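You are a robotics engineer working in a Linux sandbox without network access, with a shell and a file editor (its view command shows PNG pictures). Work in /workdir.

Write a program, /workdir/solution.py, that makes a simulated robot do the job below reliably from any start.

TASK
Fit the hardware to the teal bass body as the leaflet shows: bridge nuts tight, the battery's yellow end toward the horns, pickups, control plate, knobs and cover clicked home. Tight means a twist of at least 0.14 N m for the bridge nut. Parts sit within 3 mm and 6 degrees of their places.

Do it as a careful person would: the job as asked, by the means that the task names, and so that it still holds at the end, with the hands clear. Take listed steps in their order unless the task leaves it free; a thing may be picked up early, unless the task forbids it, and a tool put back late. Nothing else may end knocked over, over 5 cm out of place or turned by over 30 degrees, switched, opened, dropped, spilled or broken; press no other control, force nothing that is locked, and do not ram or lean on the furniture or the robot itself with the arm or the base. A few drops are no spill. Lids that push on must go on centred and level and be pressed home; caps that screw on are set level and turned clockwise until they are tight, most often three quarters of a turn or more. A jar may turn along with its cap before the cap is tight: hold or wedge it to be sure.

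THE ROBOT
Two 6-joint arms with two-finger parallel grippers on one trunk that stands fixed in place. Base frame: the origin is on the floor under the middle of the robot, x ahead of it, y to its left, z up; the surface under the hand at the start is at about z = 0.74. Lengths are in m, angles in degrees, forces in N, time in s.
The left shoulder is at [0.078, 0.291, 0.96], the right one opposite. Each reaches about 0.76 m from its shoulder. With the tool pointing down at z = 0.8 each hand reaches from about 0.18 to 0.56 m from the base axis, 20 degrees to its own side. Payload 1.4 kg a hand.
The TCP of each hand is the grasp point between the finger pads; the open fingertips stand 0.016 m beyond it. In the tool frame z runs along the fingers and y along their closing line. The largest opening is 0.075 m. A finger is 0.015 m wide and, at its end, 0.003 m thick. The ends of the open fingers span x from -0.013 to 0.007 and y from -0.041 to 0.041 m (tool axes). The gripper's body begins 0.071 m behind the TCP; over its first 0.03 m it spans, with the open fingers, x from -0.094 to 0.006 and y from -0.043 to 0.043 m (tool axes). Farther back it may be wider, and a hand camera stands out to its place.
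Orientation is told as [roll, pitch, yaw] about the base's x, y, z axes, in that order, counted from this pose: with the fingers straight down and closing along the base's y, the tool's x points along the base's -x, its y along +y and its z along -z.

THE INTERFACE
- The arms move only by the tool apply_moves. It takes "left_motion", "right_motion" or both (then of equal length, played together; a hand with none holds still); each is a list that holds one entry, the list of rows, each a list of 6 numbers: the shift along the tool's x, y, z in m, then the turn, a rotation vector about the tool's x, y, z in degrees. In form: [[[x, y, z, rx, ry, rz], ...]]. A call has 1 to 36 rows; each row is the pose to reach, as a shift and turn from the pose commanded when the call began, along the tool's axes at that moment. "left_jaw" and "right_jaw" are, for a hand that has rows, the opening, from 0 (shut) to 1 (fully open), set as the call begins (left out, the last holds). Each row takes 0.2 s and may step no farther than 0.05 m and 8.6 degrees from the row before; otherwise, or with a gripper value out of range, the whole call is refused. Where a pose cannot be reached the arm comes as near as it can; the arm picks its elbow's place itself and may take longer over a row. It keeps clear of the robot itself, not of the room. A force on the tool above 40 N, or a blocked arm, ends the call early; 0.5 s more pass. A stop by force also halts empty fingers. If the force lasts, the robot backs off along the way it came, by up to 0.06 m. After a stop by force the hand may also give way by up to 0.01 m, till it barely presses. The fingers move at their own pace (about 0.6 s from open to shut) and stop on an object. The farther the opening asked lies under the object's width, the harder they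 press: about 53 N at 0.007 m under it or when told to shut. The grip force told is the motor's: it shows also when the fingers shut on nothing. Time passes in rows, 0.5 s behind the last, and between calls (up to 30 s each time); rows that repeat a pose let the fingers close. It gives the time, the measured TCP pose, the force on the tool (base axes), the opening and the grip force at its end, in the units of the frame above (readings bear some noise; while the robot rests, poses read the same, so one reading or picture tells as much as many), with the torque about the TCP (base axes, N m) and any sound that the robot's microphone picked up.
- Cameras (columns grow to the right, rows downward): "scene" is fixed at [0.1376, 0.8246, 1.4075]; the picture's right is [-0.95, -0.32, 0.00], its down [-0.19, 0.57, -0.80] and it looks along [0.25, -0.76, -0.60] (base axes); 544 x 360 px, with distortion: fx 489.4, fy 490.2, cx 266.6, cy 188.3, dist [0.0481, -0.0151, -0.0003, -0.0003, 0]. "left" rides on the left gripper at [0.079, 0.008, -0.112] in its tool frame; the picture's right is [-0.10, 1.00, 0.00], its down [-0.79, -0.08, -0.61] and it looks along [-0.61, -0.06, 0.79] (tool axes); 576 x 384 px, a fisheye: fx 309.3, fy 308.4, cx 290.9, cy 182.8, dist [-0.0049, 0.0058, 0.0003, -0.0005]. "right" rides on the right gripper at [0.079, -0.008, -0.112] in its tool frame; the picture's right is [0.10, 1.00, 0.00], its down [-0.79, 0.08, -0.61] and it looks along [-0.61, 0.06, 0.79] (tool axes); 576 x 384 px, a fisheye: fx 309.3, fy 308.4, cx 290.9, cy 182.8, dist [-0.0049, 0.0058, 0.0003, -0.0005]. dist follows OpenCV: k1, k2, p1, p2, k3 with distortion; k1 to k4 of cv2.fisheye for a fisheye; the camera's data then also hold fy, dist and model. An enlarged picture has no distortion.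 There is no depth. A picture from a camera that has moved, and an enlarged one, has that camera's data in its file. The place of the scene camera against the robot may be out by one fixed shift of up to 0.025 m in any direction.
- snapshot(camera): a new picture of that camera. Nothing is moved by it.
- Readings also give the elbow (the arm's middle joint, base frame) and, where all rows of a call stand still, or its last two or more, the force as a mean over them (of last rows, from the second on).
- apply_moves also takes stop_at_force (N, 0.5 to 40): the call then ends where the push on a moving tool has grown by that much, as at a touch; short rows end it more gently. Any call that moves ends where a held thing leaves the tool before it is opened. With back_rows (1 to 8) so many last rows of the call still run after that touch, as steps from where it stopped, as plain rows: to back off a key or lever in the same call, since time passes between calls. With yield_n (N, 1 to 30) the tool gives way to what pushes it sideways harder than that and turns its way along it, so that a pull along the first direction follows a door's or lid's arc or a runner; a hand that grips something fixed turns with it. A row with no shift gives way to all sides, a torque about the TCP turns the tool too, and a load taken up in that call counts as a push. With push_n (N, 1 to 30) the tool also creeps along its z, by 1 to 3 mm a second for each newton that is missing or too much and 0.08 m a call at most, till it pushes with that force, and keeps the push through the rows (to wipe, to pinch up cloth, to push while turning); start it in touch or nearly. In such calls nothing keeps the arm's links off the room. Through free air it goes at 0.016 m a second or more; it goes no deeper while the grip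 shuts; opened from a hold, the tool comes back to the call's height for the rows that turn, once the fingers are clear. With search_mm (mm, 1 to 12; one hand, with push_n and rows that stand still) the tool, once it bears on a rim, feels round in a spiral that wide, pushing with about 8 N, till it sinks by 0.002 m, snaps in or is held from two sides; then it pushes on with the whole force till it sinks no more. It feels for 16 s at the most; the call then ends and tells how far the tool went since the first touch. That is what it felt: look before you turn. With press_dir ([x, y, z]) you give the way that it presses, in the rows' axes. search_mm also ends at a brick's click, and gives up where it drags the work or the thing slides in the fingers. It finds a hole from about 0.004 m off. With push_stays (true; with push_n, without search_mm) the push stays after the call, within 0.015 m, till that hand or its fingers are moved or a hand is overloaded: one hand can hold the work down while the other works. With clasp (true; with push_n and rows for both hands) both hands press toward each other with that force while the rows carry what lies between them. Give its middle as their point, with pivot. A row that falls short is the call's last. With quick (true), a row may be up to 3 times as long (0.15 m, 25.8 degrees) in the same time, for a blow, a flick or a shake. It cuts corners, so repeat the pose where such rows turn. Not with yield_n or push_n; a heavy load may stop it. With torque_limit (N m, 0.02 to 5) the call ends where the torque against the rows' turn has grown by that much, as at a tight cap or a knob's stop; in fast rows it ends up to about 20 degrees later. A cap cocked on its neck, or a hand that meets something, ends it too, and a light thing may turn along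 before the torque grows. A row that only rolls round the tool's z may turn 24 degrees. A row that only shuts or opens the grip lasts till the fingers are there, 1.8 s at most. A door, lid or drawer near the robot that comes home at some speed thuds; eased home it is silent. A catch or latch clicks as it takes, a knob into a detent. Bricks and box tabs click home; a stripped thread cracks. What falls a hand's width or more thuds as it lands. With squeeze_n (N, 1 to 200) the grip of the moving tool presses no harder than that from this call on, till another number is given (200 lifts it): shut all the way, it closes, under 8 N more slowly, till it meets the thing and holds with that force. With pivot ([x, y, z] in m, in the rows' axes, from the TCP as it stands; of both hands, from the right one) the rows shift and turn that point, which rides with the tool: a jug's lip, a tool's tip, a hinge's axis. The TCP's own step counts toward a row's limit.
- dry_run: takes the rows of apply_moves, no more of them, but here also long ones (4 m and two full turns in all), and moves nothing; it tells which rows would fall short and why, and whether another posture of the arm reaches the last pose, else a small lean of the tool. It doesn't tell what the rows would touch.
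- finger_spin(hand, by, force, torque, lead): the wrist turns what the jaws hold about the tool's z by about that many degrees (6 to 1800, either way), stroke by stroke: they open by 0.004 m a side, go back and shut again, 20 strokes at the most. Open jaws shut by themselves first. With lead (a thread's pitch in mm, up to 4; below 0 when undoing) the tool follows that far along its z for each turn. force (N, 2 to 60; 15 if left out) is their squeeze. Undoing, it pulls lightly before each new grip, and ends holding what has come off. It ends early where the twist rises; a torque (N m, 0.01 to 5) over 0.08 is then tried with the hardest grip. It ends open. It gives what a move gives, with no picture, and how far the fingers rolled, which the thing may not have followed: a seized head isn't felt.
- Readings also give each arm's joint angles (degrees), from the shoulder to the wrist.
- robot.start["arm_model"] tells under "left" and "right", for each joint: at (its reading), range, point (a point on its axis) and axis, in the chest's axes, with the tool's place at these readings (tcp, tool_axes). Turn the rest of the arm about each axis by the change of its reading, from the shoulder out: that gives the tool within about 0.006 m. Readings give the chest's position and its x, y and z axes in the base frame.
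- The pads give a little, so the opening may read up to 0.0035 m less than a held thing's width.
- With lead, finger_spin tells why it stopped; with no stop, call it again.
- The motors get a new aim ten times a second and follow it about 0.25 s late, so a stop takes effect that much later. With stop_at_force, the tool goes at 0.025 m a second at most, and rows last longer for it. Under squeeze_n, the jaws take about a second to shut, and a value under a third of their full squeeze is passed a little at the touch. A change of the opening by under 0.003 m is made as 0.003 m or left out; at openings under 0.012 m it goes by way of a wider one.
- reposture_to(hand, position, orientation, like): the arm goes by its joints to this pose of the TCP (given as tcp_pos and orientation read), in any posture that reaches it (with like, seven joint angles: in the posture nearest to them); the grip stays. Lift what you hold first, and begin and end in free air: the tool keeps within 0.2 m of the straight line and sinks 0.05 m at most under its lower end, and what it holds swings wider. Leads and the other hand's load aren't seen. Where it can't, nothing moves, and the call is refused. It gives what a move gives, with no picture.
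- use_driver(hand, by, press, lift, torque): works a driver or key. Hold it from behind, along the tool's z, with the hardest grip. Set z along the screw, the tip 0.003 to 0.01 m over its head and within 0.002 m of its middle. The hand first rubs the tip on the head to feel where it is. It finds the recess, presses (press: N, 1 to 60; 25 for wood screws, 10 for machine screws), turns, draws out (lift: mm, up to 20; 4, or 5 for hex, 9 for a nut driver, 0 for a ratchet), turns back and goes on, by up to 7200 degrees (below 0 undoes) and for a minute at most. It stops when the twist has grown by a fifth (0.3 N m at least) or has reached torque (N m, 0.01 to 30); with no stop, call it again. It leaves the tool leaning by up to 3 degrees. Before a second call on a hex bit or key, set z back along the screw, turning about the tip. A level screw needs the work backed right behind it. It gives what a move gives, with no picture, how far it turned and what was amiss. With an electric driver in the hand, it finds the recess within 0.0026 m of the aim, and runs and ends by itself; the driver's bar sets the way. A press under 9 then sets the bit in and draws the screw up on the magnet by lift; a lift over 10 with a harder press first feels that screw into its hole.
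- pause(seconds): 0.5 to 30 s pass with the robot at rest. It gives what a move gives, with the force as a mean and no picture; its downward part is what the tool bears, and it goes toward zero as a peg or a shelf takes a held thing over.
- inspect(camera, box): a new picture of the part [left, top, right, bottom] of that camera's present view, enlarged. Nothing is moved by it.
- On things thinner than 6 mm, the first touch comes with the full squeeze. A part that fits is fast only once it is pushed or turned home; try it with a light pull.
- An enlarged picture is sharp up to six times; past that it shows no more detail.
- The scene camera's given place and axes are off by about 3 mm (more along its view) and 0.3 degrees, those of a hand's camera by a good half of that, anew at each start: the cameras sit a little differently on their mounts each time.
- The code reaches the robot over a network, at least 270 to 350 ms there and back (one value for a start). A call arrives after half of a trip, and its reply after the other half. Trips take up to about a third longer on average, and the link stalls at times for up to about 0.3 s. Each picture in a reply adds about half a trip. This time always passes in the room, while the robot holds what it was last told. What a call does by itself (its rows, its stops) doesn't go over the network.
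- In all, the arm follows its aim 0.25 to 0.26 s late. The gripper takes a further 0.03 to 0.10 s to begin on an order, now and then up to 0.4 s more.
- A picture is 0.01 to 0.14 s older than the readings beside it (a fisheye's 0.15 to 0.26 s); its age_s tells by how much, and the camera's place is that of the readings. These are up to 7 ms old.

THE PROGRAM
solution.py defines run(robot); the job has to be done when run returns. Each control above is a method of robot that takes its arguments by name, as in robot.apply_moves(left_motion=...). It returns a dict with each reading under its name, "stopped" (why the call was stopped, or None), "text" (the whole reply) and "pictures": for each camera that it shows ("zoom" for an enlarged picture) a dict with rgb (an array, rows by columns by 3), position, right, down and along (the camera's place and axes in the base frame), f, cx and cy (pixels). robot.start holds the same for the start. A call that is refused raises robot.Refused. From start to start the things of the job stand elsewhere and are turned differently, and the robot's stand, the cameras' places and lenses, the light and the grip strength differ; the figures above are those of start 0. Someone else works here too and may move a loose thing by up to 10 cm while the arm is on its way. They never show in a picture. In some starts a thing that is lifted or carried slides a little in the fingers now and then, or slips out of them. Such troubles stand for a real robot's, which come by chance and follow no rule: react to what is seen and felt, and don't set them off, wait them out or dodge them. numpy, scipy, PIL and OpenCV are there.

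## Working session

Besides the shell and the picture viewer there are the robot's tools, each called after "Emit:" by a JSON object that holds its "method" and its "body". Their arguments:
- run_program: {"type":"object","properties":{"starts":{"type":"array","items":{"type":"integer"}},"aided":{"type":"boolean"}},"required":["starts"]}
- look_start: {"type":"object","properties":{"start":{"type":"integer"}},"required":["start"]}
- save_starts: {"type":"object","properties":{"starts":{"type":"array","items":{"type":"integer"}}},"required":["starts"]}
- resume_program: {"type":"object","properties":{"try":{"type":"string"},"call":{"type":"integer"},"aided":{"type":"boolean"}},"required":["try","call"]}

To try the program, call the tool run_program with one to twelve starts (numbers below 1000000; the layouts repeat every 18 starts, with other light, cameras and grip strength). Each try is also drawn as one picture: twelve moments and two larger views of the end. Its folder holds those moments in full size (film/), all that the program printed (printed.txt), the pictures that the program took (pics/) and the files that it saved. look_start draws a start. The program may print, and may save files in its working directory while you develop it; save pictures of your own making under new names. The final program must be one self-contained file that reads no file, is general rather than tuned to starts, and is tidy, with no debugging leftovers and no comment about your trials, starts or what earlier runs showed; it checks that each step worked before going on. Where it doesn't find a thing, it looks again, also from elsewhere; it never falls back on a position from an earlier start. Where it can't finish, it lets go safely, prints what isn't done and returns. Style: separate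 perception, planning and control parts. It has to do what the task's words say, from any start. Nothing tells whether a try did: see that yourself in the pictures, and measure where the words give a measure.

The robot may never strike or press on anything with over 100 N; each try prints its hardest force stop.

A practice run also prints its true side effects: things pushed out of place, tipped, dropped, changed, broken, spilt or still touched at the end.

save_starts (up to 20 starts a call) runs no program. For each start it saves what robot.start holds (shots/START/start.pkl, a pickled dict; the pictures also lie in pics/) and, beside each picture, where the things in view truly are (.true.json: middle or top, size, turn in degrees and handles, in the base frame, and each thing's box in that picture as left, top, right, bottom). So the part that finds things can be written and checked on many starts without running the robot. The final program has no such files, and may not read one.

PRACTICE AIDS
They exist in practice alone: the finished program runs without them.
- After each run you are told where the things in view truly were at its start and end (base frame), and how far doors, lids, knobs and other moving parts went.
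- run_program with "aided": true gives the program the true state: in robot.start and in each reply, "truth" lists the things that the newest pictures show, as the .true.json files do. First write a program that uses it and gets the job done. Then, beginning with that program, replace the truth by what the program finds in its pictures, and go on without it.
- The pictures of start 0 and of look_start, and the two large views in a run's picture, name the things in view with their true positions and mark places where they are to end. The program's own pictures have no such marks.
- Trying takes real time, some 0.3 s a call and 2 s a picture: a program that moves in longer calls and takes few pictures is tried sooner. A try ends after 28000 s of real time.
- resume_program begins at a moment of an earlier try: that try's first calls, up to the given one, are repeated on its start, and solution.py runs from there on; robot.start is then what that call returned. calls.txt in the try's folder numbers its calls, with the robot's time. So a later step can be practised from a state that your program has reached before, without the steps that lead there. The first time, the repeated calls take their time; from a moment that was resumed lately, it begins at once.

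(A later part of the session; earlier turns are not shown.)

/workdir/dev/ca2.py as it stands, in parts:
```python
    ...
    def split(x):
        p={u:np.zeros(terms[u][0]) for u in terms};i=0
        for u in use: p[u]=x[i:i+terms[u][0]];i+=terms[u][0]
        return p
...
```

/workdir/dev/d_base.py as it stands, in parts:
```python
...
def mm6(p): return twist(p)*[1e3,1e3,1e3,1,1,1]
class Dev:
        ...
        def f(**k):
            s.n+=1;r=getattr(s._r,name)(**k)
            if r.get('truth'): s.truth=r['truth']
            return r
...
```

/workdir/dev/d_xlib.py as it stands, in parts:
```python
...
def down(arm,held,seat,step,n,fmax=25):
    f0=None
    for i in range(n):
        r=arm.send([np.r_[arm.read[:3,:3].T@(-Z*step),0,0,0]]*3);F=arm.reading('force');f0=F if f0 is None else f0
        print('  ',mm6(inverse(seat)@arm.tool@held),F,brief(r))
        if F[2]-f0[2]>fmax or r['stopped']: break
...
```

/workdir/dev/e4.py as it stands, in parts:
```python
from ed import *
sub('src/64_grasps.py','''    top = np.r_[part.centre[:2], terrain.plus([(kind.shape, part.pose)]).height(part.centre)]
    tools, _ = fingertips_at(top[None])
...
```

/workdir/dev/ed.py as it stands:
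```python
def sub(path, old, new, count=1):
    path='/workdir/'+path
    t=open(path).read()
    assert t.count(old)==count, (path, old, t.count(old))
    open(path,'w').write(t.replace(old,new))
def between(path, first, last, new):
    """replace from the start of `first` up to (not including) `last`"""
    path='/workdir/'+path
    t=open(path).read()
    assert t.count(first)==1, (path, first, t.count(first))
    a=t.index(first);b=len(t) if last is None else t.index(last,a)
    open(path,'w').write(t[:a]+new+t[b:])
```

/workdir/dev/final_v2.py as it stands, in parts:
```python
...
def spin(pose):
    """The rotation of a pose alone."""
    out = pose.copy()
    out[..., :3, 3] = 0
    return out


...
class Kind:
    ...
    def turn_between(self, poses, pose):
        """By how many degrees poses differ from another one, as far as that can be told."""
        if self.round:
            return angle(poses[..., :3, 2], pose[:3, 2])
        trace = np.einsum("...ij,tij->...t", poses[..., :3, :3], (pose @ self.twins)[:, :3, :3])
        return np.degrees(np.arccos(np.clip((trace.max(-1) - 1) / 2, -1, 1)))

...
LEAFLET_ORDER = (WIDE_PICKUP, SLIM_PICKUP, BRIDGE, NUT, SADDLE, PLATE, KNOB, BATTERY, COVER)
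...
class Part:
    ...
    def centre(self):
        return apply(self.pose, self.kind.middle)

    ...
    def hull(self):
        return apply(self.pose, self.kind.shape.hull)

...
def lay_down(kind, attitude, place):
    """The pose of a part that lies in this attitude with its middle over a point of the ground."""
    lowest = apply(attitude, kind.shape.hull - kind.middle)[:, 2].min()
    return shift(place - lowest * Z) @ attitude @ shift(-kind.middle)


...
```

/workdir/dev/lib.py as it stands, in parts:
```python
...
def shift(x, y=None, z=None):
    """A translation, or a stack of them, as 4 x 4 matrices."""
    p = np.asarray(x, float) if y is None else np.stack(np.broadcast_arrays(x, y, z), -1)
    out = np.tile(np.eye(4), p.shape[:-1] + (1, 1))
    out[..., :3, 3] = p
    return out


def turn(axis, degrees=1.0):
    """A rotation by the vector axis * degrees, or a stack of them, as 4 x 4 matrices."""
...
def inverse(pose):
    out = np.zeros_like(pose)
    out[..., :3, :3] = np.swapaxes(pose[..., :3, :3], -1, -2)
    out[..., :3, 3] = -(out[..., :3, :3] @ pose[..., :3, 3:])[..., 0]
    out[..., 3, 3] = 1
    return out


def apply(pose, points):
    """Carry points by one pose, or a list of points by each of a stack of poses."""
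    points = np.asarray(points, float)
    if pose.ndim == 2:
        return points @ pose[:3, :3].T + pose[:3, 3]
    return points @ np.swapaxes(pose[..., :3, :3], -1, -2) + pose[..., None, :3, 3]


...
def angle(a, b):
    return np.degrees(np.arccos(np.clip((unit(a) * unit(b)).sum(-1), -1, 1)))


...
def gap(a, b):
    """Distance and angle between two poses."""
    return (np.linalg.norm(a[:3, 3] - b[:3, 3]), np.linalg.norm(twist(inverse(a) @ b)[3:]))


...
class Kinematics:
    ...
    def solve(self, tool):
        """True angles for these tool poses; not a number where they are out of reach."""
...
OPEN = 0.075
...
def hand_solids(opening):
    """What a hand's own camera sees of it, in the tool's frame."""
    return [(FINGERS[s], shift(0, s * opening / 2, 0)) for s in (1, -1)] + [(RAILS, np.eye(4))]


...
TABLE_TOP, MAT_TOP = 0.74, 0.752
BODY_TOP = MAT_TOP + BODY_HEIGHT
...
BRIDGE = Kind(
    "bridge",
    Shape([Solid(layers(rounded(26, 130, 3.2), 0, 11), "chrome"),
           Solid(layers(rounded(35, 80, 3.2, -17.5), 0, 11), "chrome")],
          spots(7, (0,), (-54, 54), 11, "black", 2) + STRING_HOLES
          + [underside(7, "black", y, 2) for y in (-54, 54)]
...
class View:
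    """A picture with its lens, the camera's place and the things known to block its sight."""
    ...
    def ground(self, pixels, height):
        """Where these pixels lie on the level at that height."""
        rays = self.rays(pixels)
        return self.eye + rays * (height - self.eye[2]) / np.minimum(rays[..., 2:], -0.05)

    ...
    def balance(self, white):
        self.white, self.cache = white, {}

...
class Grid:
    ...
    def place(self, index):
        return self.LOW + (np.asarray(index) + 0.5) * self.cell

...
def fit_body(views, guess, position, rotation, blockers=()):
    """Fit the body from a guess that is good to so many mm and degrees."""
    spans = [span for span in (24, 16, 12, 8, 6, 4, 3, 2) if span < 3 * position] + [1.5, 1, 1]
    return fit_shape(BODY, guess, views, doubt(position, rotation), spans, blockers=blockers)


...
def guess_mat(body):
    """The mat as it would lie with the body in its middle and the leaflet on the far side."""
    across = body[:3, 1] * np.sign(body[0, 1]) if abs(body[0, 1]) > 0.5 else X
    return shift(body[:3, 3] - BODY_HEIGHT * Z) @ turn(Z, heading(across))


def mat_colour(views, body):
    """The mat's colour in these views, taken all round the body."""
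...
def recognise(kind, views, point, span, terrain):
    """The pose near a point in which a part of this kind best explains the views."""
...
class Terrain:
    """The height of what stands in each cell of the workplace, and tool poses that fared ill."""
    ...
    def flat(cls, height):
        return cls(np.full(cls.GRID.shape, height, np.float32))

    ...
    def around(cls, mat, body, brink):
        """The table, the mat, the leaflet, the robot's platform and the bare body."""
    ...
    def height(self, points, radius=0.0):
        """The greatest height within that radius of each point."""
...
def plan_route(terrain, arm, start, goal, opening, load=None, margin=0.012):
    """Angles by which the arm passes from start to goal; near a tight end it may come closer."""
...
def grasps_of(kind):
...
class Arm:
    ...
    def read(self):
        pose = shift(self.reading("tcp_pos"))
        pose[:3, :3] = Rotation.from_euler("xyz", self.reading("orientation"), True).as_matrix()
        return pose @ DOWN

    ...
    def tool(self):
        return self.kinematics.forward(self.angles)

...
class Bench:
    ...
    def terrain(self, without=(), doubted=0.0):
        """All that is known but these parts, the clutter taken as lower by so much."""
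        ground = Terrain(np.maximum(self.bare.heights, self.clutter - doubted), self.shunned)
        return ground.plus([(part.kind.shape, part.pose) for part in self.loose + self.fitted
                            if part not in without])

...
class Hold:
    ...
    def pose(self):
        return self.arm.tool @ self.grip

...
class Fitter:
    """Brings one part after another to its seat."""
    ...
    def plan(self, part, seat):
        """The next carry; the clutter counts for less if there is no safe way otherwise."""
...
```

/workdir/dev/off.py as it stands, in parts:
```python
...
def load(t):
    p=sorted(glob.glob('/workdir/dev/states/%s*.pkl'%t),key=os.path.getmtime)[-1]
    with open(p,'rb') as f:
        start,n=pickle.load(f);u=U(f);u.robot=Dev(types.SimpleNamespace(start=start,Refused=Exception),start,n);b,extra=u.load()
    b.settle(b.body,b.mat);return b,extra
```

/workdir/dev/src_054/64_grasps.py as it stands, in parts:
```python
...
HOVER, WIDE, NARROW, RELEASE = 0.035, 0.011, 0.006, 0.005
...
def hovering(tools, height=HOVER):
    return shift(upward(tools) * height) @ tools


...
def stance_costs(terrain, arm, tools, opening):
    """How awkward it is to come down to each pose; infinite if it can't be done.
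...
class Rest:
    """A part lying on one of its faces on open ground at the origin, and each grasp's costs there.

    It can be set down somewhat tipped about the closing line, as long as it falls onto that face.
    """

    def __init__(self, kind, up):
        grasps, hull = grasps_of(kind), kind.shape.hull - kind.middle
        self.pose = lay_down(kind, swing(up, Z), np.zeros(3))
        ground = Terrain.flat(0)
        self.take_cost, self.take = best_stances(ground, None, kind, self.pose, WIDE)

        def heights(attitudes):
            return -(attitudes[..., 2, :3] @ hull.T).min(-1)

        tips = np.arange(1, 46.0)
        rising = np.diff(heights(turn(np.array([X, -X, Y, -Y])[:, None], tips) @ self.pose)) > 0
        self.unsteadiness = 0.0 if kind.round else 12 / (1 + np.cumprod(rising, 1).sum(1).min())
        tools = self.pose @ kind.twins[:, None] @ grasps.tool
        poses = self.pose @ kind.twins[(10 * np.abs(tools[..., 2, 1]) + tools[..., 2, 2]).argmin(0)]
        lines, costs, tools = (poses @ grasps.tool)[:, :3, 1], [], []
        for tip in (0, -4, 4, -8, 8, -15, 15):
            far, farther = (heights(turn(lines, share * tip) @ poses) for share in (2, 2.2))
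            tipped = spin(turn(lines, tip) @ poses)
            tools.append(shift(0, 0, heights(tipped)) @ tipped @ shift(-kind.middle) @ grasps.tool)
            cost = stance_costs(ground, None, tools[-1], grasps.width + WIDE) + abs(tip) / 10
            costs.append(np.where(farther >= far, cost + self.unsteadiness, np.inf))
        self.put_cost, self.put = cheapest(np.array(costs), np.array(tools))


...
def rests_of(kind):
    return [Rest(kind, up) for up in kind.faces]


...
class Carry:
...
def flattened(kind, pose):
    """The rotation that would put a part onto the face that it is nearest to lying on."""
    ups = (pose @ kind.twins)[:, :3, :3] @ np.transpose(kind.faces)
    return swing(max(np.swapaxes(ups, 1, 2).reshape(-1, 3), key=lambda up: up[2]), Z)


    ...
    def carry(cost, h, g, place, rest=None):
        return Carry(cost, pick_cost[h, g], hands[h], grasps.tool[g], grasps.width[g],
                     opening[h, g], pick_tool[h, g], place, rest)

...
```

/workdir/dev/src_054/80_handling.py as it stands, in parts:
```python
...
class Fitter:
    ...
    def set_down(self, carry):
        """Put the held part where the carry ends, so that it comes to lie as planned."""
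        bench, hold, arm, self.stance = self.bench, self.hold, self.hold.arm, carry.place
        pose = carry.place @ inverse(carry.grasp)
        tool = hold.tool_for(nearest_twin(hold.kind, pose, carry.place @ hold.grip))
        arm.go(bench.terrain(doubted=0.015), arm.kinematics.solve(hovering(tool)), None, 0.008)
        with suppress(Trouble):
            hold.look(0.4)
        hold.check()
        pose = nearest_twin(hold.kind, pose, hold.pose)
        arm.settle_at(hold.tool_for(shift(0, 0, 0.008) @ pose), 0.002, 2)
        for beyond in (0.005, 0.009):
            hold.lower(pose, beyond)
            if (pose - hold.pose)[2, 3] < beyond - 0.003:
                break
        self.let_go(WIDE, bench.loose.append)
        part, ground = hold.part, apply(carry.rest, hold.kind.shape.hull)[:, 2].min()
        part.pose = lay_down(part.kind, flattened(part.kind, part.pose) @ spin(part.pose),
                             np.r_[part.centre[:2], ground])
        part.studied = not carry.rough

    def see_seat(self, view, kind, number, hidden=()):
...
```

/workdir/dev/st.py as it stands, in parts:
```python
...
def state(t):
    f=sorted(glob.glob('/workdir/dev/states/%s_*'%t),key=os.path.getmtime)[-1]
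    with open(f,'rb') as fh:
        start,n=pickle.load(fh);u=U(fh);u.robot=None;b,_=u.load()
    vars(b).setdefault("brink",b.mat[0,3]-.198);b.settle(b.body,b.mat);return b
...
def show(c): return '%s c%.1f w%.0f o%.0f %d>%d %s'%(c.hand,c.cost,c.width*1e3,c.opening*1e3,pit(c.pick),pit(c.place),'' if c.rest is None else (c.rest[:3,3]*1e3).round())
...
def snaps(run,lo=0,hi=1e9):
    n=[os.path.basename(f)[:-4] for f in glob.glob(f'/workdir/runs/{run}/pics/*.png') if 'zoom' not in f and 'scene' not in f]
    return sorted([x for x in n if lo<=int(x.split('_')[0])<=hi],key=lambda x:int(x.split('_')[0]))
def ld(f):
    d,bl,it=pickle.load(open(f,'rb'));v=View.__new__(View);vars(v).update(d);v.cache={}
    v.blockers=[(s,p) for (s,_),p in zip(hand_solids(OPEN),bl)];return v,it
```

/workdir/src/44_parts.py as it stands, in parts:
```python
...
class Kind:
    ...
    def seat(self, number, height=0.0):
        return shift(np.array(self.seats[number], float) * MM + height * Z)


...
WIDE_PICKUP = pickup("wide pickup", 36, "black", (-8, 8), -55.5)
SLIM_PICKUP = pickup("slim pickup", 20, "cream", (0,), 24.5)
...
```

```bash
cd /workdir; cat > dev/br2.py <<'E'
from st import *
import lib
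b=state('2750.1')
def raw(run,name):
    d=json.load(open(f'/workdir/runs/{run}/pics/{name}.json'));d['rgb']=cv2.imread(f'/workdir/runs/{run}/pics/{name}.png')[...,::-1].copy();return View(d)
def body_of(s):
    for c in ['scene','left','right']:
        for t in json.load(open(f'/workdir/shots/{s%18}/pics/000_{c}.true.json'))['things']:
            if t['name']=='bass body': return shift(*t['centre'][:2],BODY_TOP)@turn(Z,t['yaw'])@shift(.0016,.0029,0)
def case(run,body,pairs):
    out=[]
    for z,w in pairs:
        zoom,wide=raw(run,'%d_zoom'%z),raw(run,w);hand=w.split('_')[1];local=b.arms[hand].lens.pose
        for v,l in((zoom,local@inverse(wide.pose)@zoom.pose),(wide,local)):
            v.hand,v.local=hand,l;v.blockers=[(s,inverse(l)@p) for s,p in hand_solids(OPEN)]
        fit=max((fit_body([wide],shift(dx,dy,0)@body,20,4) for dx in(-.015,0,.015) for dy in(-.015,0,.015)),key=lambda f:f.support)
        c=body@inverse(fit.pose);print(run,z,'sup %.2f'%fit.support,mm6(c).round(1))
        zoom.pose=c@zoom.pose;wide.pose=c@wide.pose;out.append((zoom,wide))
    white=mat_colour([w for _,w in out],body)
    for z,w in out: z.balance(white)
    return [z for z,_ in out]
if __name__=='__main__':
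    print(snaps('054_start155',350,365))
    body=body_of(155);vs=case('054_start155',body,[(357,snaps('054_start155',358,358)[0]),(360,snaps('054_start155',361,361)[0])])
    T=Terrain.around(guess_mat(body),body,.1);pt=vs[0].ground(vs[0].size/2,.758);print(pt*1e3)
    for views in (vs,vs[:1],vs[1:]):
        t=time.time();f=recognise(BRIDGE,views,pt,.03,T)
        print('up',f.pose[2,2].round(2),'sup %.2f col %.2f ev %.2f sure %.2f'%(f.support,f.colour,f.evidence/BRIDGE.size,f.sureness),f.credible,apply(f.pose,BRIDGE.middle)*1e3,'%.1fs'%(time.time()-t))
    # upright ones
    import re
    for run in sorted(glob.glob('/workdir/runs/05[23]_*')):
        log=open(run+'/log.txt').read().split('\n')
        names=[re.search(r'\] ([a-z ]+) \(',l).group(1) for l in log if l.startswith(('  study','  NOT STUD'))]
        fs=sorted(glob.glob(run+'/v_*_study.pkl'),key=lambda f:int(f.split('/v_')[1].split('_')[0]))
        for n,fn in zip(names,fs):
            if n=='bridge':
                v,(pose,)=ld(fn);t=time.time();f=recognise(BRIDGE,[v],apply(pose,BRIDGE.middle),.03,Terrain.flat(MAT_TOP))
                print(run[-3:],'up',f.pose[2,2].round(2),'sup %.2f sure %.2f'%(f.support,f.sureness),np.round(gap(f.pose,pose),4),'%.1fs'%(time.time()-t))
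E
export OMP_NUM_THREADS=1; python3 dev/br2.py
```

```text
(no output)
```

```bash
cd /workdir; sed -i "s/^if __name__=='__main__':/if True:/" dev/br2.py; export OMP_NUM_THREADS=1; python3 dev/br2.py
```

```text
['358_left', '361_left']
054_start155 357 sup 0.80 [-18.3  40.6   1.7   1.7   1.   -1.8]
054_start155 360 sup 0.79 [-16.3  32.3   3.    0.9   0.7  -2.3]
[500.46 138.39 758.  ]
up -1.0 sup 0.79 col 1.00 ev 1.60 sure 1.60 True [496.58 170.39 759.39] 3.5s
up -1.0 sup 0.79 col 0.00 ev 0.44 sure 0.80 False [496.89 169.28 749.07] 0.4s
up -0.58 sup 0.47 col 0.96 ev 0.58 sure -0.08 True [496.11 172.27 775.11] 1.2s
132 up 1.0 sup 0.69 sure 1.20 [0.   0.08] 0.3s
133 up 1.0 sup 0.72 sure 1.20 [0.   0.06] 0.3s
134 up 1.0 sup 0.68 sure 1.20 [0.   0.03] 0.3s
135 up 1.0 sup 0.68 sure 1.20 [0.   0.06] 0.3s
136 up 1.0 sup 0.79 sure 1.20 [0.  0.1] 0.3s
137 up 1.0 sup 0.75 sure 1.20 [0.   0.05] 0.4s
138 up 1.0 sup 0.70 sure 1.20 [0.   0.08] 0.3s
139 up 1.0 sup 0.68 sure 1.20 [0.   0.04] 0.3s
140 up 1.0 sup 0.80 sure 1.20 [0.   0.05] 0.3s
140 up 1.0 sup 0.35 sure 1.20 [0.02 1.87] 1.2s
140 up 1.0 sup 0.75 sure 1.20 [0.   0.05] 0.3s
141 up 1.0 sup 0.76 sure 1.20 [0.   0.05] 0.4s
142 up 1.0 sup 0.70 sure 1.20 [0.   0.03] 0.3s
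143 up 1.0 sup 0.78 sure 1.20 [0.   0.02] 0.4s
144 up 1.0 sup 0.76 sure 1.20 [0.   0.05] 0.5s
145 up 1.0 sup 0.75 sure 1.20 [0.   0.06] 0.4s
146 up 1.0 sup 0.76 sure 1.20 [0.   0.06] 0.4s
147 up 1.0 sup 0.77 sure 1.20 [0.   0.05] 0.3s
148 up 1.0 sup 0.73 sure 1.20 [0.   0.05] 0.3s
149 up 1.0 sup 0.76 sure 1.20 [0.   0.06] 0.3s
```

```bash
cd /workdir; sed -i "s/^    # upright ones/    if len(sys.argv)>1:\n        f=recognise(BRIDGE,vs,pt,.03,T)\n        for v,p in zip(vs,f.poses):\n            P_,o=BRIDGE.shape.faces(apply(inverse(p),v.eye));P_=apply(p,P_);print(v.white,np.percentile(np.array(tones(v,P_)),[10,50,90],axis=1),np.median(sample(v.rgb,v.project(P_)),0))\n        sys.exit()/" dev/br2.py; export OMP_NUM_THREADS=1; python3 dev/br2.py 1; cat src/57_spot.py
```

```text
['358_left', '361_left']
054_start155 357 sup 0.80 [-18.3  40.6   1.7   1.7   1.   -1.8]
054_start155 360 sup 0.79 [-16.3  32.3   3.    0.9   0.7  -2.3]
[500.46 138.39 758.  ]
up -1.0 sup 0.79 col 1.00 ev 1.60 sure 1.60 True [496.58 170.39 759.39] 2.6s
up -1.0 sup 0.79 col 0.00 ev 0.44 sure 0.80 False [496.89 169.28 749.07] 0.4s
up -0.58 sup 0.47 col 0.96 ev 0.58 sure -0.08 True [496.11 172.27 775.11] 1.3s
[199. 178. 145.] [[ 5.53 -0.31 -0.05]
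 [ 5.56 -0.31 -0.05]
 [ 5.56 -0.21 -0.02]] [254.5 255.  254. ]
[199. 178. 145.] [[ 4.68 -0.03  0.  ]
 [ 5.24 -0.    0.01]
 [ 5.37  0.12  0.03]] [209. 190. 153.]


# ======================================================================================
# Perception: what lies on the mat and the table
# ======================================================================================

def disc(diameter):
    return cv2.getStructuringElement(cv2.MORPH_ELLIPSE, (diameter, diameter))


def tidy(mask, closing, opening):
    """A mask with its gaps and holes filled and its thin streaks taken off."""
    mask = cv2.morphologyEx(mask.astype(np.uint8), cv2.MORPH_CLOSE, disc(closing))
    for outline in cv2.findContours(mask, cv2.RETR_EXTERNAL, cv2.CHAIN_APPROX_SIMPLE)[0]:
        if cv2.contourArea(outline) < 6000:
            cv2.fillPoly(mask, [outline], 1)
    return cv2.morphologyEx(mask, cv2.MORPH_OPEN, disc(opening))


def silhouettes(view, placed, grown):
    """The pixels that these shapes cover, grown by so many m."""
    mask = np.zeros(view.rgb.shape[:2], np.uint8)
    for shape, pose in placed:
        for solid in shape.solids:
            corners = apply(pose, solid.corners)
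            corners = corners[angle(corners - view.eye, view.pose[:3, 2]) < 75]
            if len(corners):
                hull = cv2.convexHull(view.project(corners).clip(-3000, 3000).astype(np.int32))
                rim = 2 * (grown + solid.radius) * view.scale(corners.mean(0))
                cv2.fillPoly(mask, [hull], 1)
                cv2.polylines(mask, [hull], True, 1, int(np.clip(rim, 1, 60)))
    return mask


def within_mat(points):
    """How far these points of the mat's frame lie within its rim."""
    return np.minimum(0.2585 - np.abs(points[..., 0] - 0.1035), 0.3855 - np.abs(points[..., 1]))


def coloured(warm, green):
    """Where these tones are yellow, and where they are blue."""
    return (green > 0.2) & (warm > 0.55), (green < -0.07) & (warm < -0.3)


class Ground:
    """A view spread over the mat and the table beside it, in cells of the mat's frame."""

    CELL = 0.001
    PLACES = np.stack(np.mgrid[-0.25:0.44:CELL, -0.62:0.62:CELL, 0:1], -1)[:, :, 0].astype("f")

    def __init__(self, view, mat, body, brink):
        self.view, self.mat, self.level = view, mat, MAT_TOP
        eye = apply(inverse(mat), view.eye)
        reach = min(0.45, 1.8 * eye[2])
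        near = np.linalg.norm(self.PLACES[::4, ::4] - eye, axis=2) < reach
        rows, columns = (np.flatnonzero(near.any(k)) * 4 for k in (1, 0))
        local = self.PLACES[rows[0]:rows[-1] + 1, columns[0]:columns[-1] + 1]
        self.corner, self.points = local[0, 0], apply(mat, local)
        self.pixels = view.project(self.points)
        covered = np.zeros(view.rgb.shape[:2], np.uint8)
        for height in (0, -20, -40):
            outline = view.project(apply(body, layers(BODY_OUTLINE, height) * MM))
            outline = [outline.clip(-3000, 3000).astype(np.int32)]
            cv2.fillPoly(covered, outline, 1)
            cv2.polylines(covered, outline, True, 1, int(0.018 * view.scale(body[:3, 3])))
        coarse = local[::4, ::4].reshape(-1, 3)
        hidden = (LEAFLET.hides(eye, coarse, 0.008)
                  | PLATFORM.hides(view.eye, apply(mat, coarse), 0.006))
        hidden = np.kron(hidden.reshape(local[::4, ::4].shape[:2]), np.ones((4, 4), bool))
        ahead = self.points[..., 0]
        self.inland = ahead + (ahead - view.eye[0]) * (MAT_TOP - TABLE_TOP) / eye[2] - brink
        self.shown = ((self.spread(view.clear() & (covered == 0)) > 0.99) & (self.inland > -0.003)
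                      & ((self.pixels > 3) & (self.pixels < view.size - 4)).all(-1)
                      & (np.linalg.norm(local - eye, axis=2) < reach)
                      & ~hidden[:ahead.shape[0], :ahead.shape[1]])
        self.sort_colours(within_mat(local))

    def sort_colours(self, inside):
        """Mark the cells by what they show; inside is how far each lies within the mat."""
        octave = int(np.clip(np.log2(self.view.focal[0] / 300), 0, 2))
        light, warm, green = tones(self.view, self.points, octave)
        slope = np.hypot(*np.gradient(light))
        grey = (np.abs(warm) < 0.13) & (np.abs(green) < 0.04)
        wood = (np.abs(warm - 0.45) < 0.2) & (green > 0.01) & (green < 0.14)
        light = light - self.usual(light, np.where(inside > 0, grey, wood) & self.shown)
        rim = (np.abs(inside) < 0.014) & (warm > 0) & (warm < 0.7) & (np.abs(green - 0.05) < 0.08)
        self.bare = (np.where(inside > 0, grey, wood) | rim) & (light > -1) & (light < 0.4)
        self.yellow, self.blue = coloured(warm, green)
        hue = np.abs(green + 0.02 - 0.2 * warm)
        unlike = ((light < -0.45) | (light > 0.3) | (warm < -0.09)
                  | (inside < -0.008) & (warm < 0.24))
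        self.pale = ((hue < 0.07) & (np.abs(warm) < 0.3) & unlike
                     | (hue < 0.1) & (warm < 0.8) & (light < -0.9)
                     | (slope > 0.07) & (inside > 0.008))
        self.pale &= (cv2.dilate(self.blue.astype(np.uint8), disc(5)) == 0) & ~self.yellow

    def spread(self, image):
        return sample(image.astype(np.float32), self.pixels)

    def behind(self, cells, points):
        """What these cells hold where the view sees the points."""
        eye = self.view.eye
        flat = eye + (points - eye) * (MAT_TOP - eye[2]) / (points[..., 2:] - eye[2])
        index = (apply(inverse(self.mat), flat) - self.corner)[..., 1::-1] / self.CELL
        return sample(np.pad(cells.astype(np.uint8), 1), index + 1) > 0

    @staticmethod
    def usual(light, plain):
        """The brightness of the bare ground about each cell."""
        if not plain.any():
            return light
        small, weight = light[::6, ::6], plain[::6, ::6].astype(np.float32)
        usual = np.full_like(small, np.median(light[plain]))
        for width in (20, 10, 6):
            trust = weight * np.exp(-((small - usual) / 0.3) ** 2) + 1e-3
            usual += (cv2.GaussianBlur(trust * (small - usual) * weight, (0, 0), width)
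                      / (cv2.GaussianBlur(trust, (0, 0), width) + 0.02))
        return cv2.resize(usual, light.shape[::-1])

    def without(self, known, grown):
        """The cells in view that none of the known parts covers."""
        covered = silhouettes(self.view, [(part.kind.shape, part.pose) for part in known], grown)
        return self.shown & (self.spread(covered) < 0.5)

    def blobs(self, known):
        """Patches that may be parts, other than the known ones; the largest come first."""
        free = self.without(known, 0.005)
        cut = cv2.dilate((~self.shown).astype(np.uint8), disc(5)) > 0
        found = []
        for colour, mask in (("blue", tidy(self.blue & free, 3, 11)),
                             ("yellow", tidy(self.yellow & free, 5, 7)),
                             ("pale", tidy(self.pale & free, 7, 9)),
                             ("broken", tidy(self.pale & free, 15, 11))):
            count, labels = cv2.connectedComponents(mask)
            for own in (labels == k for k in range(1, count)):
                middle, sides, _ = cv2.minAreaRect(self.points[own][:, :2].astype(np.float32))
                ray = np.r_[middle, self.level] - self.view.eye
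                found.append(Blob(colour, self.view.eye + ray * (1 + 0.008 / ray[2]), max(sides),
                                  cut[own].any()))
        return sorted((blob for blob in found if blob.kinds()), key=lambda blob: -blob.length)


class BodyTop(Ground):
    """A view spread over the top of the body, where a part may have come to lie."""

    def __init__(self, view, body):
        local = np.stack(np.mgrid[-0.22:0.22:self.CELL, -0.16:0.14:self.CELL, 0:1], -1)[:, :, 0]
        self.view, self.level, self.points = view, BODY_TOP, apply(body, local)
        self.pixels = view.project(self.points)
        top = np.zeros(local.shape[:2], np.uint8)
        for outline, value in ((BODY_OUTLINE, 1), *product(HOLLOWS, [0])):
            cells = (outline * MM - local[0, 0, :2]) / self.CELL
            cv2.fillPoly(top, [cells[:, ::-1].astype(np.int32)], value)
        covered = silhouettes(view, [(Shape([solid]), body) for solid in BODY.solids], 0.002)
        self.shown = ((self.spread(view.clear() & (covered == 0)) > 0.99) & (top > 0)
                      & ((self.pixels > 3) & (self.pixels < view.size - 4)).all(-1))
        self.yellow, self.blue = coloured(*tones(view, self.points)[1:])
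        self.pale = (self.spread(teal(view)) < 0.5) & ~self.yellow & ~self.blue


@dataclass(eq=False)
class Blob:
    """A patch of one sort in a view; it may be cut off by what hides the rest."""
    sort: str
    point: np.ndarray
    length: float
    cut: bool

    SIZES = {"blue": [(BATTERY, 14, 65)], "yellow": [(SADDLE, 7, 40)],
             "broken": [(COVER, 40, 200), (WIDE_PICKUP, 60, 260), (SLIM_PICKUP, 60, 260),
                        (BRIDGE, 60, 260), (PLATE, 60, 260)]}
    SIZES["pale"] = [(SADDLE, 12, 45), (NUT, 12, 70), (KNOB, 12, 70)] + SIZES["broken"]

    def kinds(self):
        """The sorts of hardware that could make such a patch."""
        return [kind for kind, low, high in self.SIZES[self.sort]
                if low * (0.6 if self.cut else 1) < self.length / MM < high]

    def span(self, kind):
        """How far from the patch's middle such a part's middle may lie."""
        return np.clip(abs(self.length - 0.85 * kind.size) / 2 + 0.008, 0.008, 0.06)


def carve(grounds, known, places):
    """How high unknown things stand at these places: the room that no view shows to be empty."""
    levels = TABLE_TOP + np.arange(3, 34, 3) * MM
    points = places[..., None, :] * [1, 1, 0] + levels[:, None] * Z
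    taken = empty = False
    for ground in grounds:
        free = ground.without(known, 0.003) & (ground.inland > 0.006)
        filled = cv2.morphologyEx((free & ~ground.bare).astype(np.uint8), cv2.MORPH_OPEN, disc(3))
        filled = cv2.morphologyEx(filled, cv2.MORPH_CLOSE, disc(7)) > 0
        taken = taken | ground.behind(free & filled, points)
        empty = empty | ground.behind(free & ~filled, points)
    return np.where(taken & ~empty, levels, 0).max(-1)
```

```bash
cd /workdir; cat > /tmp/e2.py <<'E'
from ed import *
sub('src/64_grasps.py','''    It can be set down somewhat tipped about the closing line, as long as it falls onto that face.
    """
''','''    It can be set down tipped about the closing line, as long as it falls onto that face. At a
    pinch, a flat part is turned over so: stood on its end and left to topple.
    """

    TIPS = (0, -4, 4, -8, 8, -15, 15, -60, 60, -64, 64, -68, 68)
''')
between('src/64_grasps.py','        for tip in (0, -4, 4, -8, 8, -15, 15):','        self.put_cost, self.put =','''        for tip in self.TIPS:
            far, farther = (heights(turn(lines, share * (tip + np.clip(tip, -15, 15))) @ poses)
                            for share in (1, 1.01))
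            tipped = turn(lines, tip) @ poses
            feet = kind.shape.hull[apply(tipped, kind.shape.hull)[..., 2].argmin(1), None]
            move = (apply(poses, feet) * [1, 1, 0] - apply(tipped, feet))[:, 0]
            tools.append(shift(move) @ tipped @ grasps.tool)
            cost = (stance_costs(ground, None, tools[-1], grasps.width + WIDE)
                    + max(abs(tip) / 10, abs(tip) / 4 - 3))
            costs.append(np.where(farther >= far, cost + self.unsteadiness, np.inf))
''')
sub('src/80_handling.py','''        part.pose = lay_down(part.kind, flattened(part.kind, part.pose) @ spin(part.pose),
                             np.r_[part.centre[:2], ground])
        part.studied = not carry.rough
''','''        toppled = part.kind.turn_between(part.pose, carry.rest) > 45
        part.pose = carry.rest if toppled else lay_down(
            part.kind, flattened(part.kind, part.pose) @ spin(part.pose),
            np.r_[part.centre[:2], ground])
        part.studied = not (carry.rough or toppled)
''')
E
cd dev && PYTHONPATH=. python3 /tmp/e2.py; cd ..; python3 dev/build.py; grep -h "CHECKPOINT inventory" runs/05[23]_*/log.txt | tr '\n' ' '
cat > dev/br3.py <<'E'
from st import *
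import final_v2 as old
OLD={k.name:k for k in old.LEAFLET_ORDER}
for k in LEAFLET_ORDER:
    for r,o in zip(rests_of(k),old.rests_of(OLD[k.name])):
        if len(r.put_cost)!=len(o.put_cost): print('len');continue
        f=np.isfinite(o.put_cost);g=np.isfinite(r.put_cost)
        print(k.name,len(f),'old',f.sum(),'new',g.sum(),'lost',(f&~g).sum(),'dcost %.2f'%np.abs(r.put_cost-o.put_cost)[f&g].max(initial=0),'dpos %.1f'%(1e3*np.abs((r.put-o.put)[f&g,:3,3]).max(initial=0)))
E
export OMP_NUM_THREADS=1; python3 dev/br3.py 2>&1 | grep -v Warn
```

```text
CHECKPOINT inventory call 138 t 443.8 CHECKPOINT inventory call 132 t 411.3 CHECKPOINT inventory call 114 t 376.5 CHECKPOINT inventory call 117 t 371.2 CHECKPOINT inventory call 120 t 319.9 CHECKPOINT inventory call 114 t 400.5 CHECKPOINT inventory call 140 t 472.0 CHECKPOINT inventory call 144 t 506.1 CHECKPOINT inventory call 126 t 483.9 CHECKPOINT inventory call 125 t 471.6 CHECKPOINT inventory call 108 t 371.8 CHECKPOINT inventory call 118 t 433.5 CHECKPOINT inventory call 118 t 424.0 CHECKPOINT inventory call 114 t 435.7 CHECKPOINT inventory call 125 t 388.5 CHECKPOINT inventory call 104 t 398.1 CHECKPOINT inventory call 126 t 470.6 CHECKPOINT inventory call 126 t 478.7   print(k.name,len(f),'old',f.sum(),'new',g.sum(),'lost',(f&~g).sum(),'dcost %.2f'%np.abs(r.put_cost-o.put_cost)[f&g].max(initial=0),'dpos %.1f'%(1e3*np.abs((r.put-o.put)[f&g,:3,3]).max(initial=0)))
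wide pickup 2277 old 578 new 578 lost 0 dcost 0.00 dpos 5.6
wide pickup 2277 old 538 new 538 lost 0 dcost 0.00 dpos 5.6
wide pickup 2277 old 562 new 562 lost 0 dcost 0.00 dpos 6.0
wide pickup 2277 old 1718 new 1718 lost 0 dcost 0.00 dpos 6.4
slim pickup 2281 old 578 new 578 lost 0 dcost 0.00 dpos 5.6
slim pickup 2281 old 538 new 538 lost 0 dcost 0.00 dpos 5.6
slim pickup 2281 old 530 new 762 lost 0 dcost 0.00 dpos 4.0
slim pickup 2281 old 1684 new 1684 lost 0 dcost 0.00 dpos 6.4
bridge 758 old 270 new 566 lost 0 dcost 0.00 dpos 3.6
bridge nut 3356 old 416 new 958 lost 0 dcost 0.00 dpos 1.8
bridge nut 3356 old 328 new 328 lost 0 dcost 0.00 dpos 2.2
bridge nut 3356 old 1786 new 1786 lost 0 dcost 0.00 dpos 1.7
saddle 4608 old 924 new 924 lost 0 dcost 0.00 dpos 2.8
saddle 4608 old 714 new 714 lost 0 dcost 0.00 dpos 2.8
saddle 4608 old 964 new 964 lost 0 dcost 0.00 dpos 2.4
saddle 4608 old 1372 new 1372 lost 0 dcost 0.00 dpos 2.2
control plate 544 old 180 new 314 lost 0 dcost 0.00 dpos 6.5
control plate 544 old 148 new 178 lost 0 dcost 0.00 dpos 5.6
knob 2304 old 248 new 248 lost 0 dcost 0.00 dpos 2.4
knob 2304 old 282 new 282 lost 0 dcost 0.00 dpos 2.5
knob 2304 old 1412 new 1412 lost 0 dcost 0.00 dpos 2.8
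battery 2304 old 1108 new 1108 lost 0 dcost 0.00 dpos 4.2
battery 2304 old 568 new 654 lost 0 dcost 0.00 dpos 3.0
battery 2304 old 486 new 486 lost 0 dcost 0.00 dpos 3.5
battery cover 2304 old 550 new 938 lost 0 dcost 0.00 dpos 2.6
battery cover 2304 old 546 new 938 lost 0 dcost 0.00 dpos 2.6
battery cover 2304 old 692 new 692 lost 0 dcost 0.00 dpos 2.3
```

```bash
cd /workdir; cat > /tmp/e3.py <<'E'
from ed import *
sub('src/64_grasps.py','''    It can be set down tipped about the closing line, as long as it falls onto that face. At a
    pinch, a flat part is turned over so: stood on its end and left to topple.
    """

    TIPS = (0, -4, 4, -8, 8, -15, 15, -60, 60, -64, 64, -68, 68)
''','''    It can be set down tipped about the closing line, as long as it falls onto that face. A part
    that only lies flat is turned over so: stood on its end and left to topple.
    """
''')
sub('src/64_grasps.py','''        for tip in self.TIPS:
''','''        flat = np.abs(kind.faces)[:, 2].min() == 1
        for tip in (0, -4, 4, -8, 8, -15, 15) + flat * (-60, 60, -64, 64, -68, 68):
''')
sub('src/64_grasps.py','''        flat = np.abs(kind.faces)[:, 2].min() == 1
''','''        flat = all(abs(face[2]) == 1 for face in kind.faces)
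''')
E
cd dev && PYTHONPATH=. python3 /tmp/e3.py; cd ..; python3 dev/build.py
cat > dev/br4.py <<'E'
from st import *
TS='443.8 411.3 376.5 371.2 319.9 400.5 472.0 506.1 483.9 471.6 371.8 433.5 424.0 435.7 388.5 398.1 470.6 478.7'.split()
rng=np.random.default_rng(1)
for t in TS:
    b=state(t);f=Fitter(b);br=[p for p in b.loose if p.kind is BRIDGE][0]
    for p in [p for p in b.loose if p.kind in(WIDE_PICKUP,SLIM_PICKUP)]: b.loose.remove(p);p.number=0;b.seat(p)
    for trial in range(2):
        if trial==0: br.pose=br.pose@shift(BRIDGE.middle)@turn(X,180)@shift(-BRIDGE.middle)
        else:
            T=b.terrain([br],1)
            while True:
                at=apply(b.body,np.array([rng.uniform(-.3,.2),rng.uniform(-.2,.2),0]));at[2]=T.height(at)
                br.pose=lay_down(BRIDGE,turn(Z,rng.uniform(0,360))@turn(X,180),at)
                if min(abs(at[2]-MAT_TOP),abs(at[2]-BODY_TOP))<.001 and np.abs(T.height(apply(br.pose,BRIDGE.shape.skin),.003)-at[2]).max()<.002: break
        t0=time.time();c=f.plan(br,b.body@BRIDGE.seat(0))
        if c is None or isinstance(c,Drag): print(t,trial,(br.centre*1e3).round(),type(c).__name__);continue
        pose=c.place@inverse(c.grasp);arm=b.arms[c.hand].kinematics
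        q0=arm.solve(hovering(c.pick,.04));q1=arm.solve(hovering(c.place));load=apply(inverse(c.grasp),np.vstack([BRIDGE.shape.hull,BRIDGE.shape.skin[::4]]))
        T=b.terrain([br],.015);w=plan_route(T,arm,q0,q1,c.width,load,.008) or plan_route(T,arm,q0,q1,c.width,load,.003)
        print(t,trial,(br.centre*1e3).round(),'ROUGH'*c.rough,show(c),'tip %d'%angle(pose[:3,2],Z),'route',w and len(w),'%.0fs'%(time.time()-t0),flush=True)
E
export OMP_NUM_THREADS=1; timeout 560 python3 dev/br4.py 2>&1 | grep -v Warn
```

```text
443.8 0 [360. 339. 758.] ROUGH left c2.2 w49 o69 -2>-2 [358. 282. 763.] tip 179 route 2 6s
443.8 1 [ 316. -227.  757.] ROUGH right c2.2 w49 o69 -2>-2 [ 304. -204.  763.] tip 180 route 4 7s
411.3 0 [388. 277. 758.] ROUGH left c2.2 w49 o69 4>4 [309. 251. 763.] tip 179 route 2 5s
411.3 1 [249. 270. 757.] ROUGH left c2.3 w49 o69 -1>-1 [325. 312. 763.] tip 180 route 2 7s
376.5 0 [330. 148. 758.] ROUGH left c2.2 w49 o69 -1>-1 [333. 197. 763.] tip 179 route 2 7s
376.5 1 [301. 138. 757.] ROUGH left c2.2 w49 o69 0>0 [317. 195. 763.] tip 180 route 2 6s
371.2 0 [369. 297. 758.] ROUGH left c2.2 w49 o69 -2>-2 [331. 274. 763.] tip 179 route 2 5s
371.2 1 [ 297. -222.  757.] ROUGH right c2.6 w49 o69 -21>-21 [ 348. -253.  763.] tip 180 route 4 5s
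319.9 0 [329. 250. 758.] ROUGH left c2.2 w49 o69 1>1 [321. 233. 763.] tip 179 route 2 6s
319.9 1 [281. 231. 757.] ROUGH left c2.2 w49 o69 3>3 [309. 248. 763.] tip 180 route 4 7s
400.5 0 [425. 198. 758.] ROUGH left c2.2 w49 o69 -1>-1 [374. 172. 763.] tip 179 route 4 6s
400.5 1 [ 419. -131.  797.] ROUGH right c2.0 w50 o69 0>0 [ 387. -318.  763.] tip 180 route 2 7s
472.0 0 [631. 348. 758.] ROUGH left c3.1 w49 o69 -39>-39 [479. 372. 763.] tip 179 route 2 2s
472.0 1 [432. 170. 797.] ROUGH left c2.2 w49 o69 -6>-6 [355. 352. 763.] tip 180 route 2 5s
506.1 0 [396. 196. 758.] ROUGH left c2.2 w49 o69 2>2 [374. 194. 763.] tip 179 route 4 7s
506.1 1 [522. 209. 757.] ROUGH left c2.3 w49 o69 -10>-10 [378. 250. 763.] tip 180 route 2 4s
483.9 0 [293. 203. 758.] ROUGH left c2.2 w49 o67 -2>-2 [318. 183. 763.] tip 179 route 2 5s
483.9 1 [368.  48. 797.] ROUGH left c2.3 w49 o68 -1>-1 [303. 182. 763.] tip 180 route 4 6s
471.6 0 [291. 240. 755.] ROUGH left c2.3 w49 o69 1>1 [333. 249. 763.] tip 176 route 2 5s
471.6 1 [522. 252. 757.] ROUGH left c2.5 w49 o68 -30>-30 [469. 288. 763.] tip 180 route 2 3s
371.8 0 [375. 245. 758.] ROUGH left c2.2 w49 o69 -3>-3 [359. 224. 763.] tip 179 route 2 6s
371.8 1 [336. 249. 757.] ROUGH left c2.2 w49 o69 -3>-3 [339. 237. 763.] tip 180 route 2 6s
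433.5 0 [208. 329. 758.] ROUGH left c2.3 w49 o68 11>11 [281. 345. 763.] tip 179 route 5 5s
433.5 1 [319. 351. 757.] ROUGH left c2.2 w49 o69 2>2 [300. 360. 763.] tip 180 route 2 4s
424.0 0 [377. 299. 758.] ROUGH left c2.2 w49 o69 2>2 [348. 298. 763.] tip 179 route 2 5s
424.0 1 [399. 299. 757.] ROUGH left c2.2 w49 o69 0>0 [351. 296. 763.] tip 180 route 2 4s
435.7 0 [403. 127. 750.] Drag
435.7 1 [676. 161. 757.] ROUGH left c3.0 w49 o69 -43>-43 [386. 144. 763.] tip 180 route 4 2s
388.5 0 [276. 248. 758.] ROUGH left c2.2 w49 o69 0>0 [320. 291. 763.] tip 179 route 2 4s
388.5 1 [417. 241. 757.] ROUGH left c2.2 w49 o69 0>0 [320. 291. 763.] tip 180 route 4 5s
398.1 0 [376. 245. 758.] ROUGH left c2.2 w49 o69 4>4 [347. 284. 763.] tip 179 route 2 5s
398.1 1 [498. 264. 757.] ROUGH left c2.7 w50 o68 -6>-6 [374. 300. 763.] tip 180 route 2 3s
470.6 0 [362. 383. 758.] ROUGH left c2.2 w49 o69 2>2 [317. 344. 763.] tip 179 route 2 4s
470.6 1 [322. 374. 757.] ROUGH left c2.2 w49 o69 -2>-2 [330. 347. 763.] tip 180 route 2 3s
478.7 0 [409. 252. 758.] ROUGH left c2.2 w49 o69 0>0 [374. 251. 763.] tip 179 route 4 4s
478.7 1 [470.  98. 797.] ROUGH left c2.3 w49 o69 -9>-9 [396. 255. 763.] tip 180 route 4 4s
```

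```bash
cd /workdir; cat > dev/br5.py <<'E'
from st import *
g=grasps_of(BRIDGE);up,down=rests_of(BRIDGE)
# angle of the tool's z in the bridge frame about X; side of the camera
a=np.round(np.degrees(np.arctan2(g.tool[:,1,2],-g.tool[:,2,2])),1);side=np.sign(g.tool[:,0,1])
for s in(1,):
  for x in np.unique(a):
    m=(a==x)&(side==s)
    if m.any(): print(x,m.sum(),'grasp %.1f take-down %.1f put-up %.1f both %.1f'%(g.cost[m].min(),down.take_cost[m].min(),up.put_cost[m].min(),(down.take_cost+up.put_cost)[m].min()))
E
export OMP_NUM_THREADS=1; python3 dev/br5.py
```

```text
-172.5 8 grasp 0.5 take-down 0.8 put-up inf both inf
-165.0 8 grasp 0.5 take-down 0.9 put-up inf both inf
-157.5 8 grasp 0.5 take-down 1.0 put-up inf both inf
-150.0 8 grasp 0.5 take-down inf put-up inf both inf
-142.5 8 grasp 0.5 take-down inf put-up inf both inf
-135.0 8 grasp 0.5 take-down inf put-up 16.3 both inf
-127.5 8 grasp 0.5 take-down inf put-up 14.7 both inf
-120.0 8 grasp 0.5 take-down inf put-up 13.5 both inf
-112.5 8 grasp 0.5 take-down inf put-up 13.2 both inf
-105.0 8 grasp 0.5 take-down inf put-up 12.9 both inf
-97.5 8 grasp 0.5 take-down inf put-up 12.7 both inf
-90.0 7 grasp 0.5 take-down inf put-up 12.6 both inf
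-82.5 6 grasp 0.5 take-down inf put-up 12.4 both inf
-75.0 8 grasp 0.5 take-down inf put-up 12.3 both inf
-67.5 8 grasp 0.5 take-down inf put-up 2.7 both inf
-60.0 8 grasp 0.5 take-down inf put-up 2.0 both inf
-52.5 8 grasp 0.5 take-down inf put-up 1.4 both inf
-45.0 8 grasp 0.5 take-down inf put-up 1.2 both inf
-37.5 8 grasp 0.6 take-down inf put-up 0.7 both inf
-30.0 8 grasp 0.6 take-down inf put-up 0.6 both inf
-22.5 8 grasp 0.6 take-down inf put-up 0.4 both inf
-15.0 8 grasp 0.6 take-down inf put-up 0.3 both inf
-7.5 8 grasp 0.7 take-down inf put-up 0.3 both inf
-0.0 8 grasp 0.6 take-down inf put-up 0.3 both inf
7.5 8 grasp 0.6 take-down inf put-up 0.3 both inf
15.0 8 grasp 0.5 take-down inf put-up 0.3 both inf
22.5 8 grasp 0.5 take-down inf put-up 0.4 both inf
30.0 8 grasp 0.4 take-down inf put-up 0.6 both inf
37.5 8 grasp 0.4 take-down inf put-up 1.0 both inf
45.0 8 grasp 0.4 take-down inf put-up 1.5 both inf
52.5 8 grasp 0.5 take-down inf put-up 2.2 both inf
60.0 8 grasp 0.5 take-down inf put-up 12.3 both inf
67.5 8 grasp 0.5 take-down inf put-up 12.3 both inf
75.0 8 grasp 0.5 take-down inf put-up 12.3 both inf
82.5 8 grasp 0.5 take-down inf put-up 12.4 both inf
90.0 8 grasp 0.5 take-down inf put-up 12.6 both inf
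97.5 6 grasp 0.5 take-down inf put-up 12.7 both inf
105.0 8 grasp 0.5 take-down inf put-up 12.9 both inf
112.5 8 grasp 0.5 take-down inf put-up 13.2 both inf
120.0 8 grasp 0.5 take-down inf put-up 13.5 both inf
127.5 8 grasp 0.5 take-down inf put-up 15.4 both inf
135.0 8 grasp 0.5 take-down inf put-up inf both inf
142.5 8 grasp 0.5 take-down inf put-up inf both inf
150.0 8 grasp 0.5 take-down inf put-up inf both inf
157.5 8 grasp 0.5 take-down 1.0 put-up inf both inf
165.0 8 grasp 0.6 take-down 0.9 put-up inf both inf
172.5 8 grasp 0.6 take-down 0.8 put-up inf both inf
180.0 8 grasp 0.6 take-down 0.0 put-up inf both inf
```

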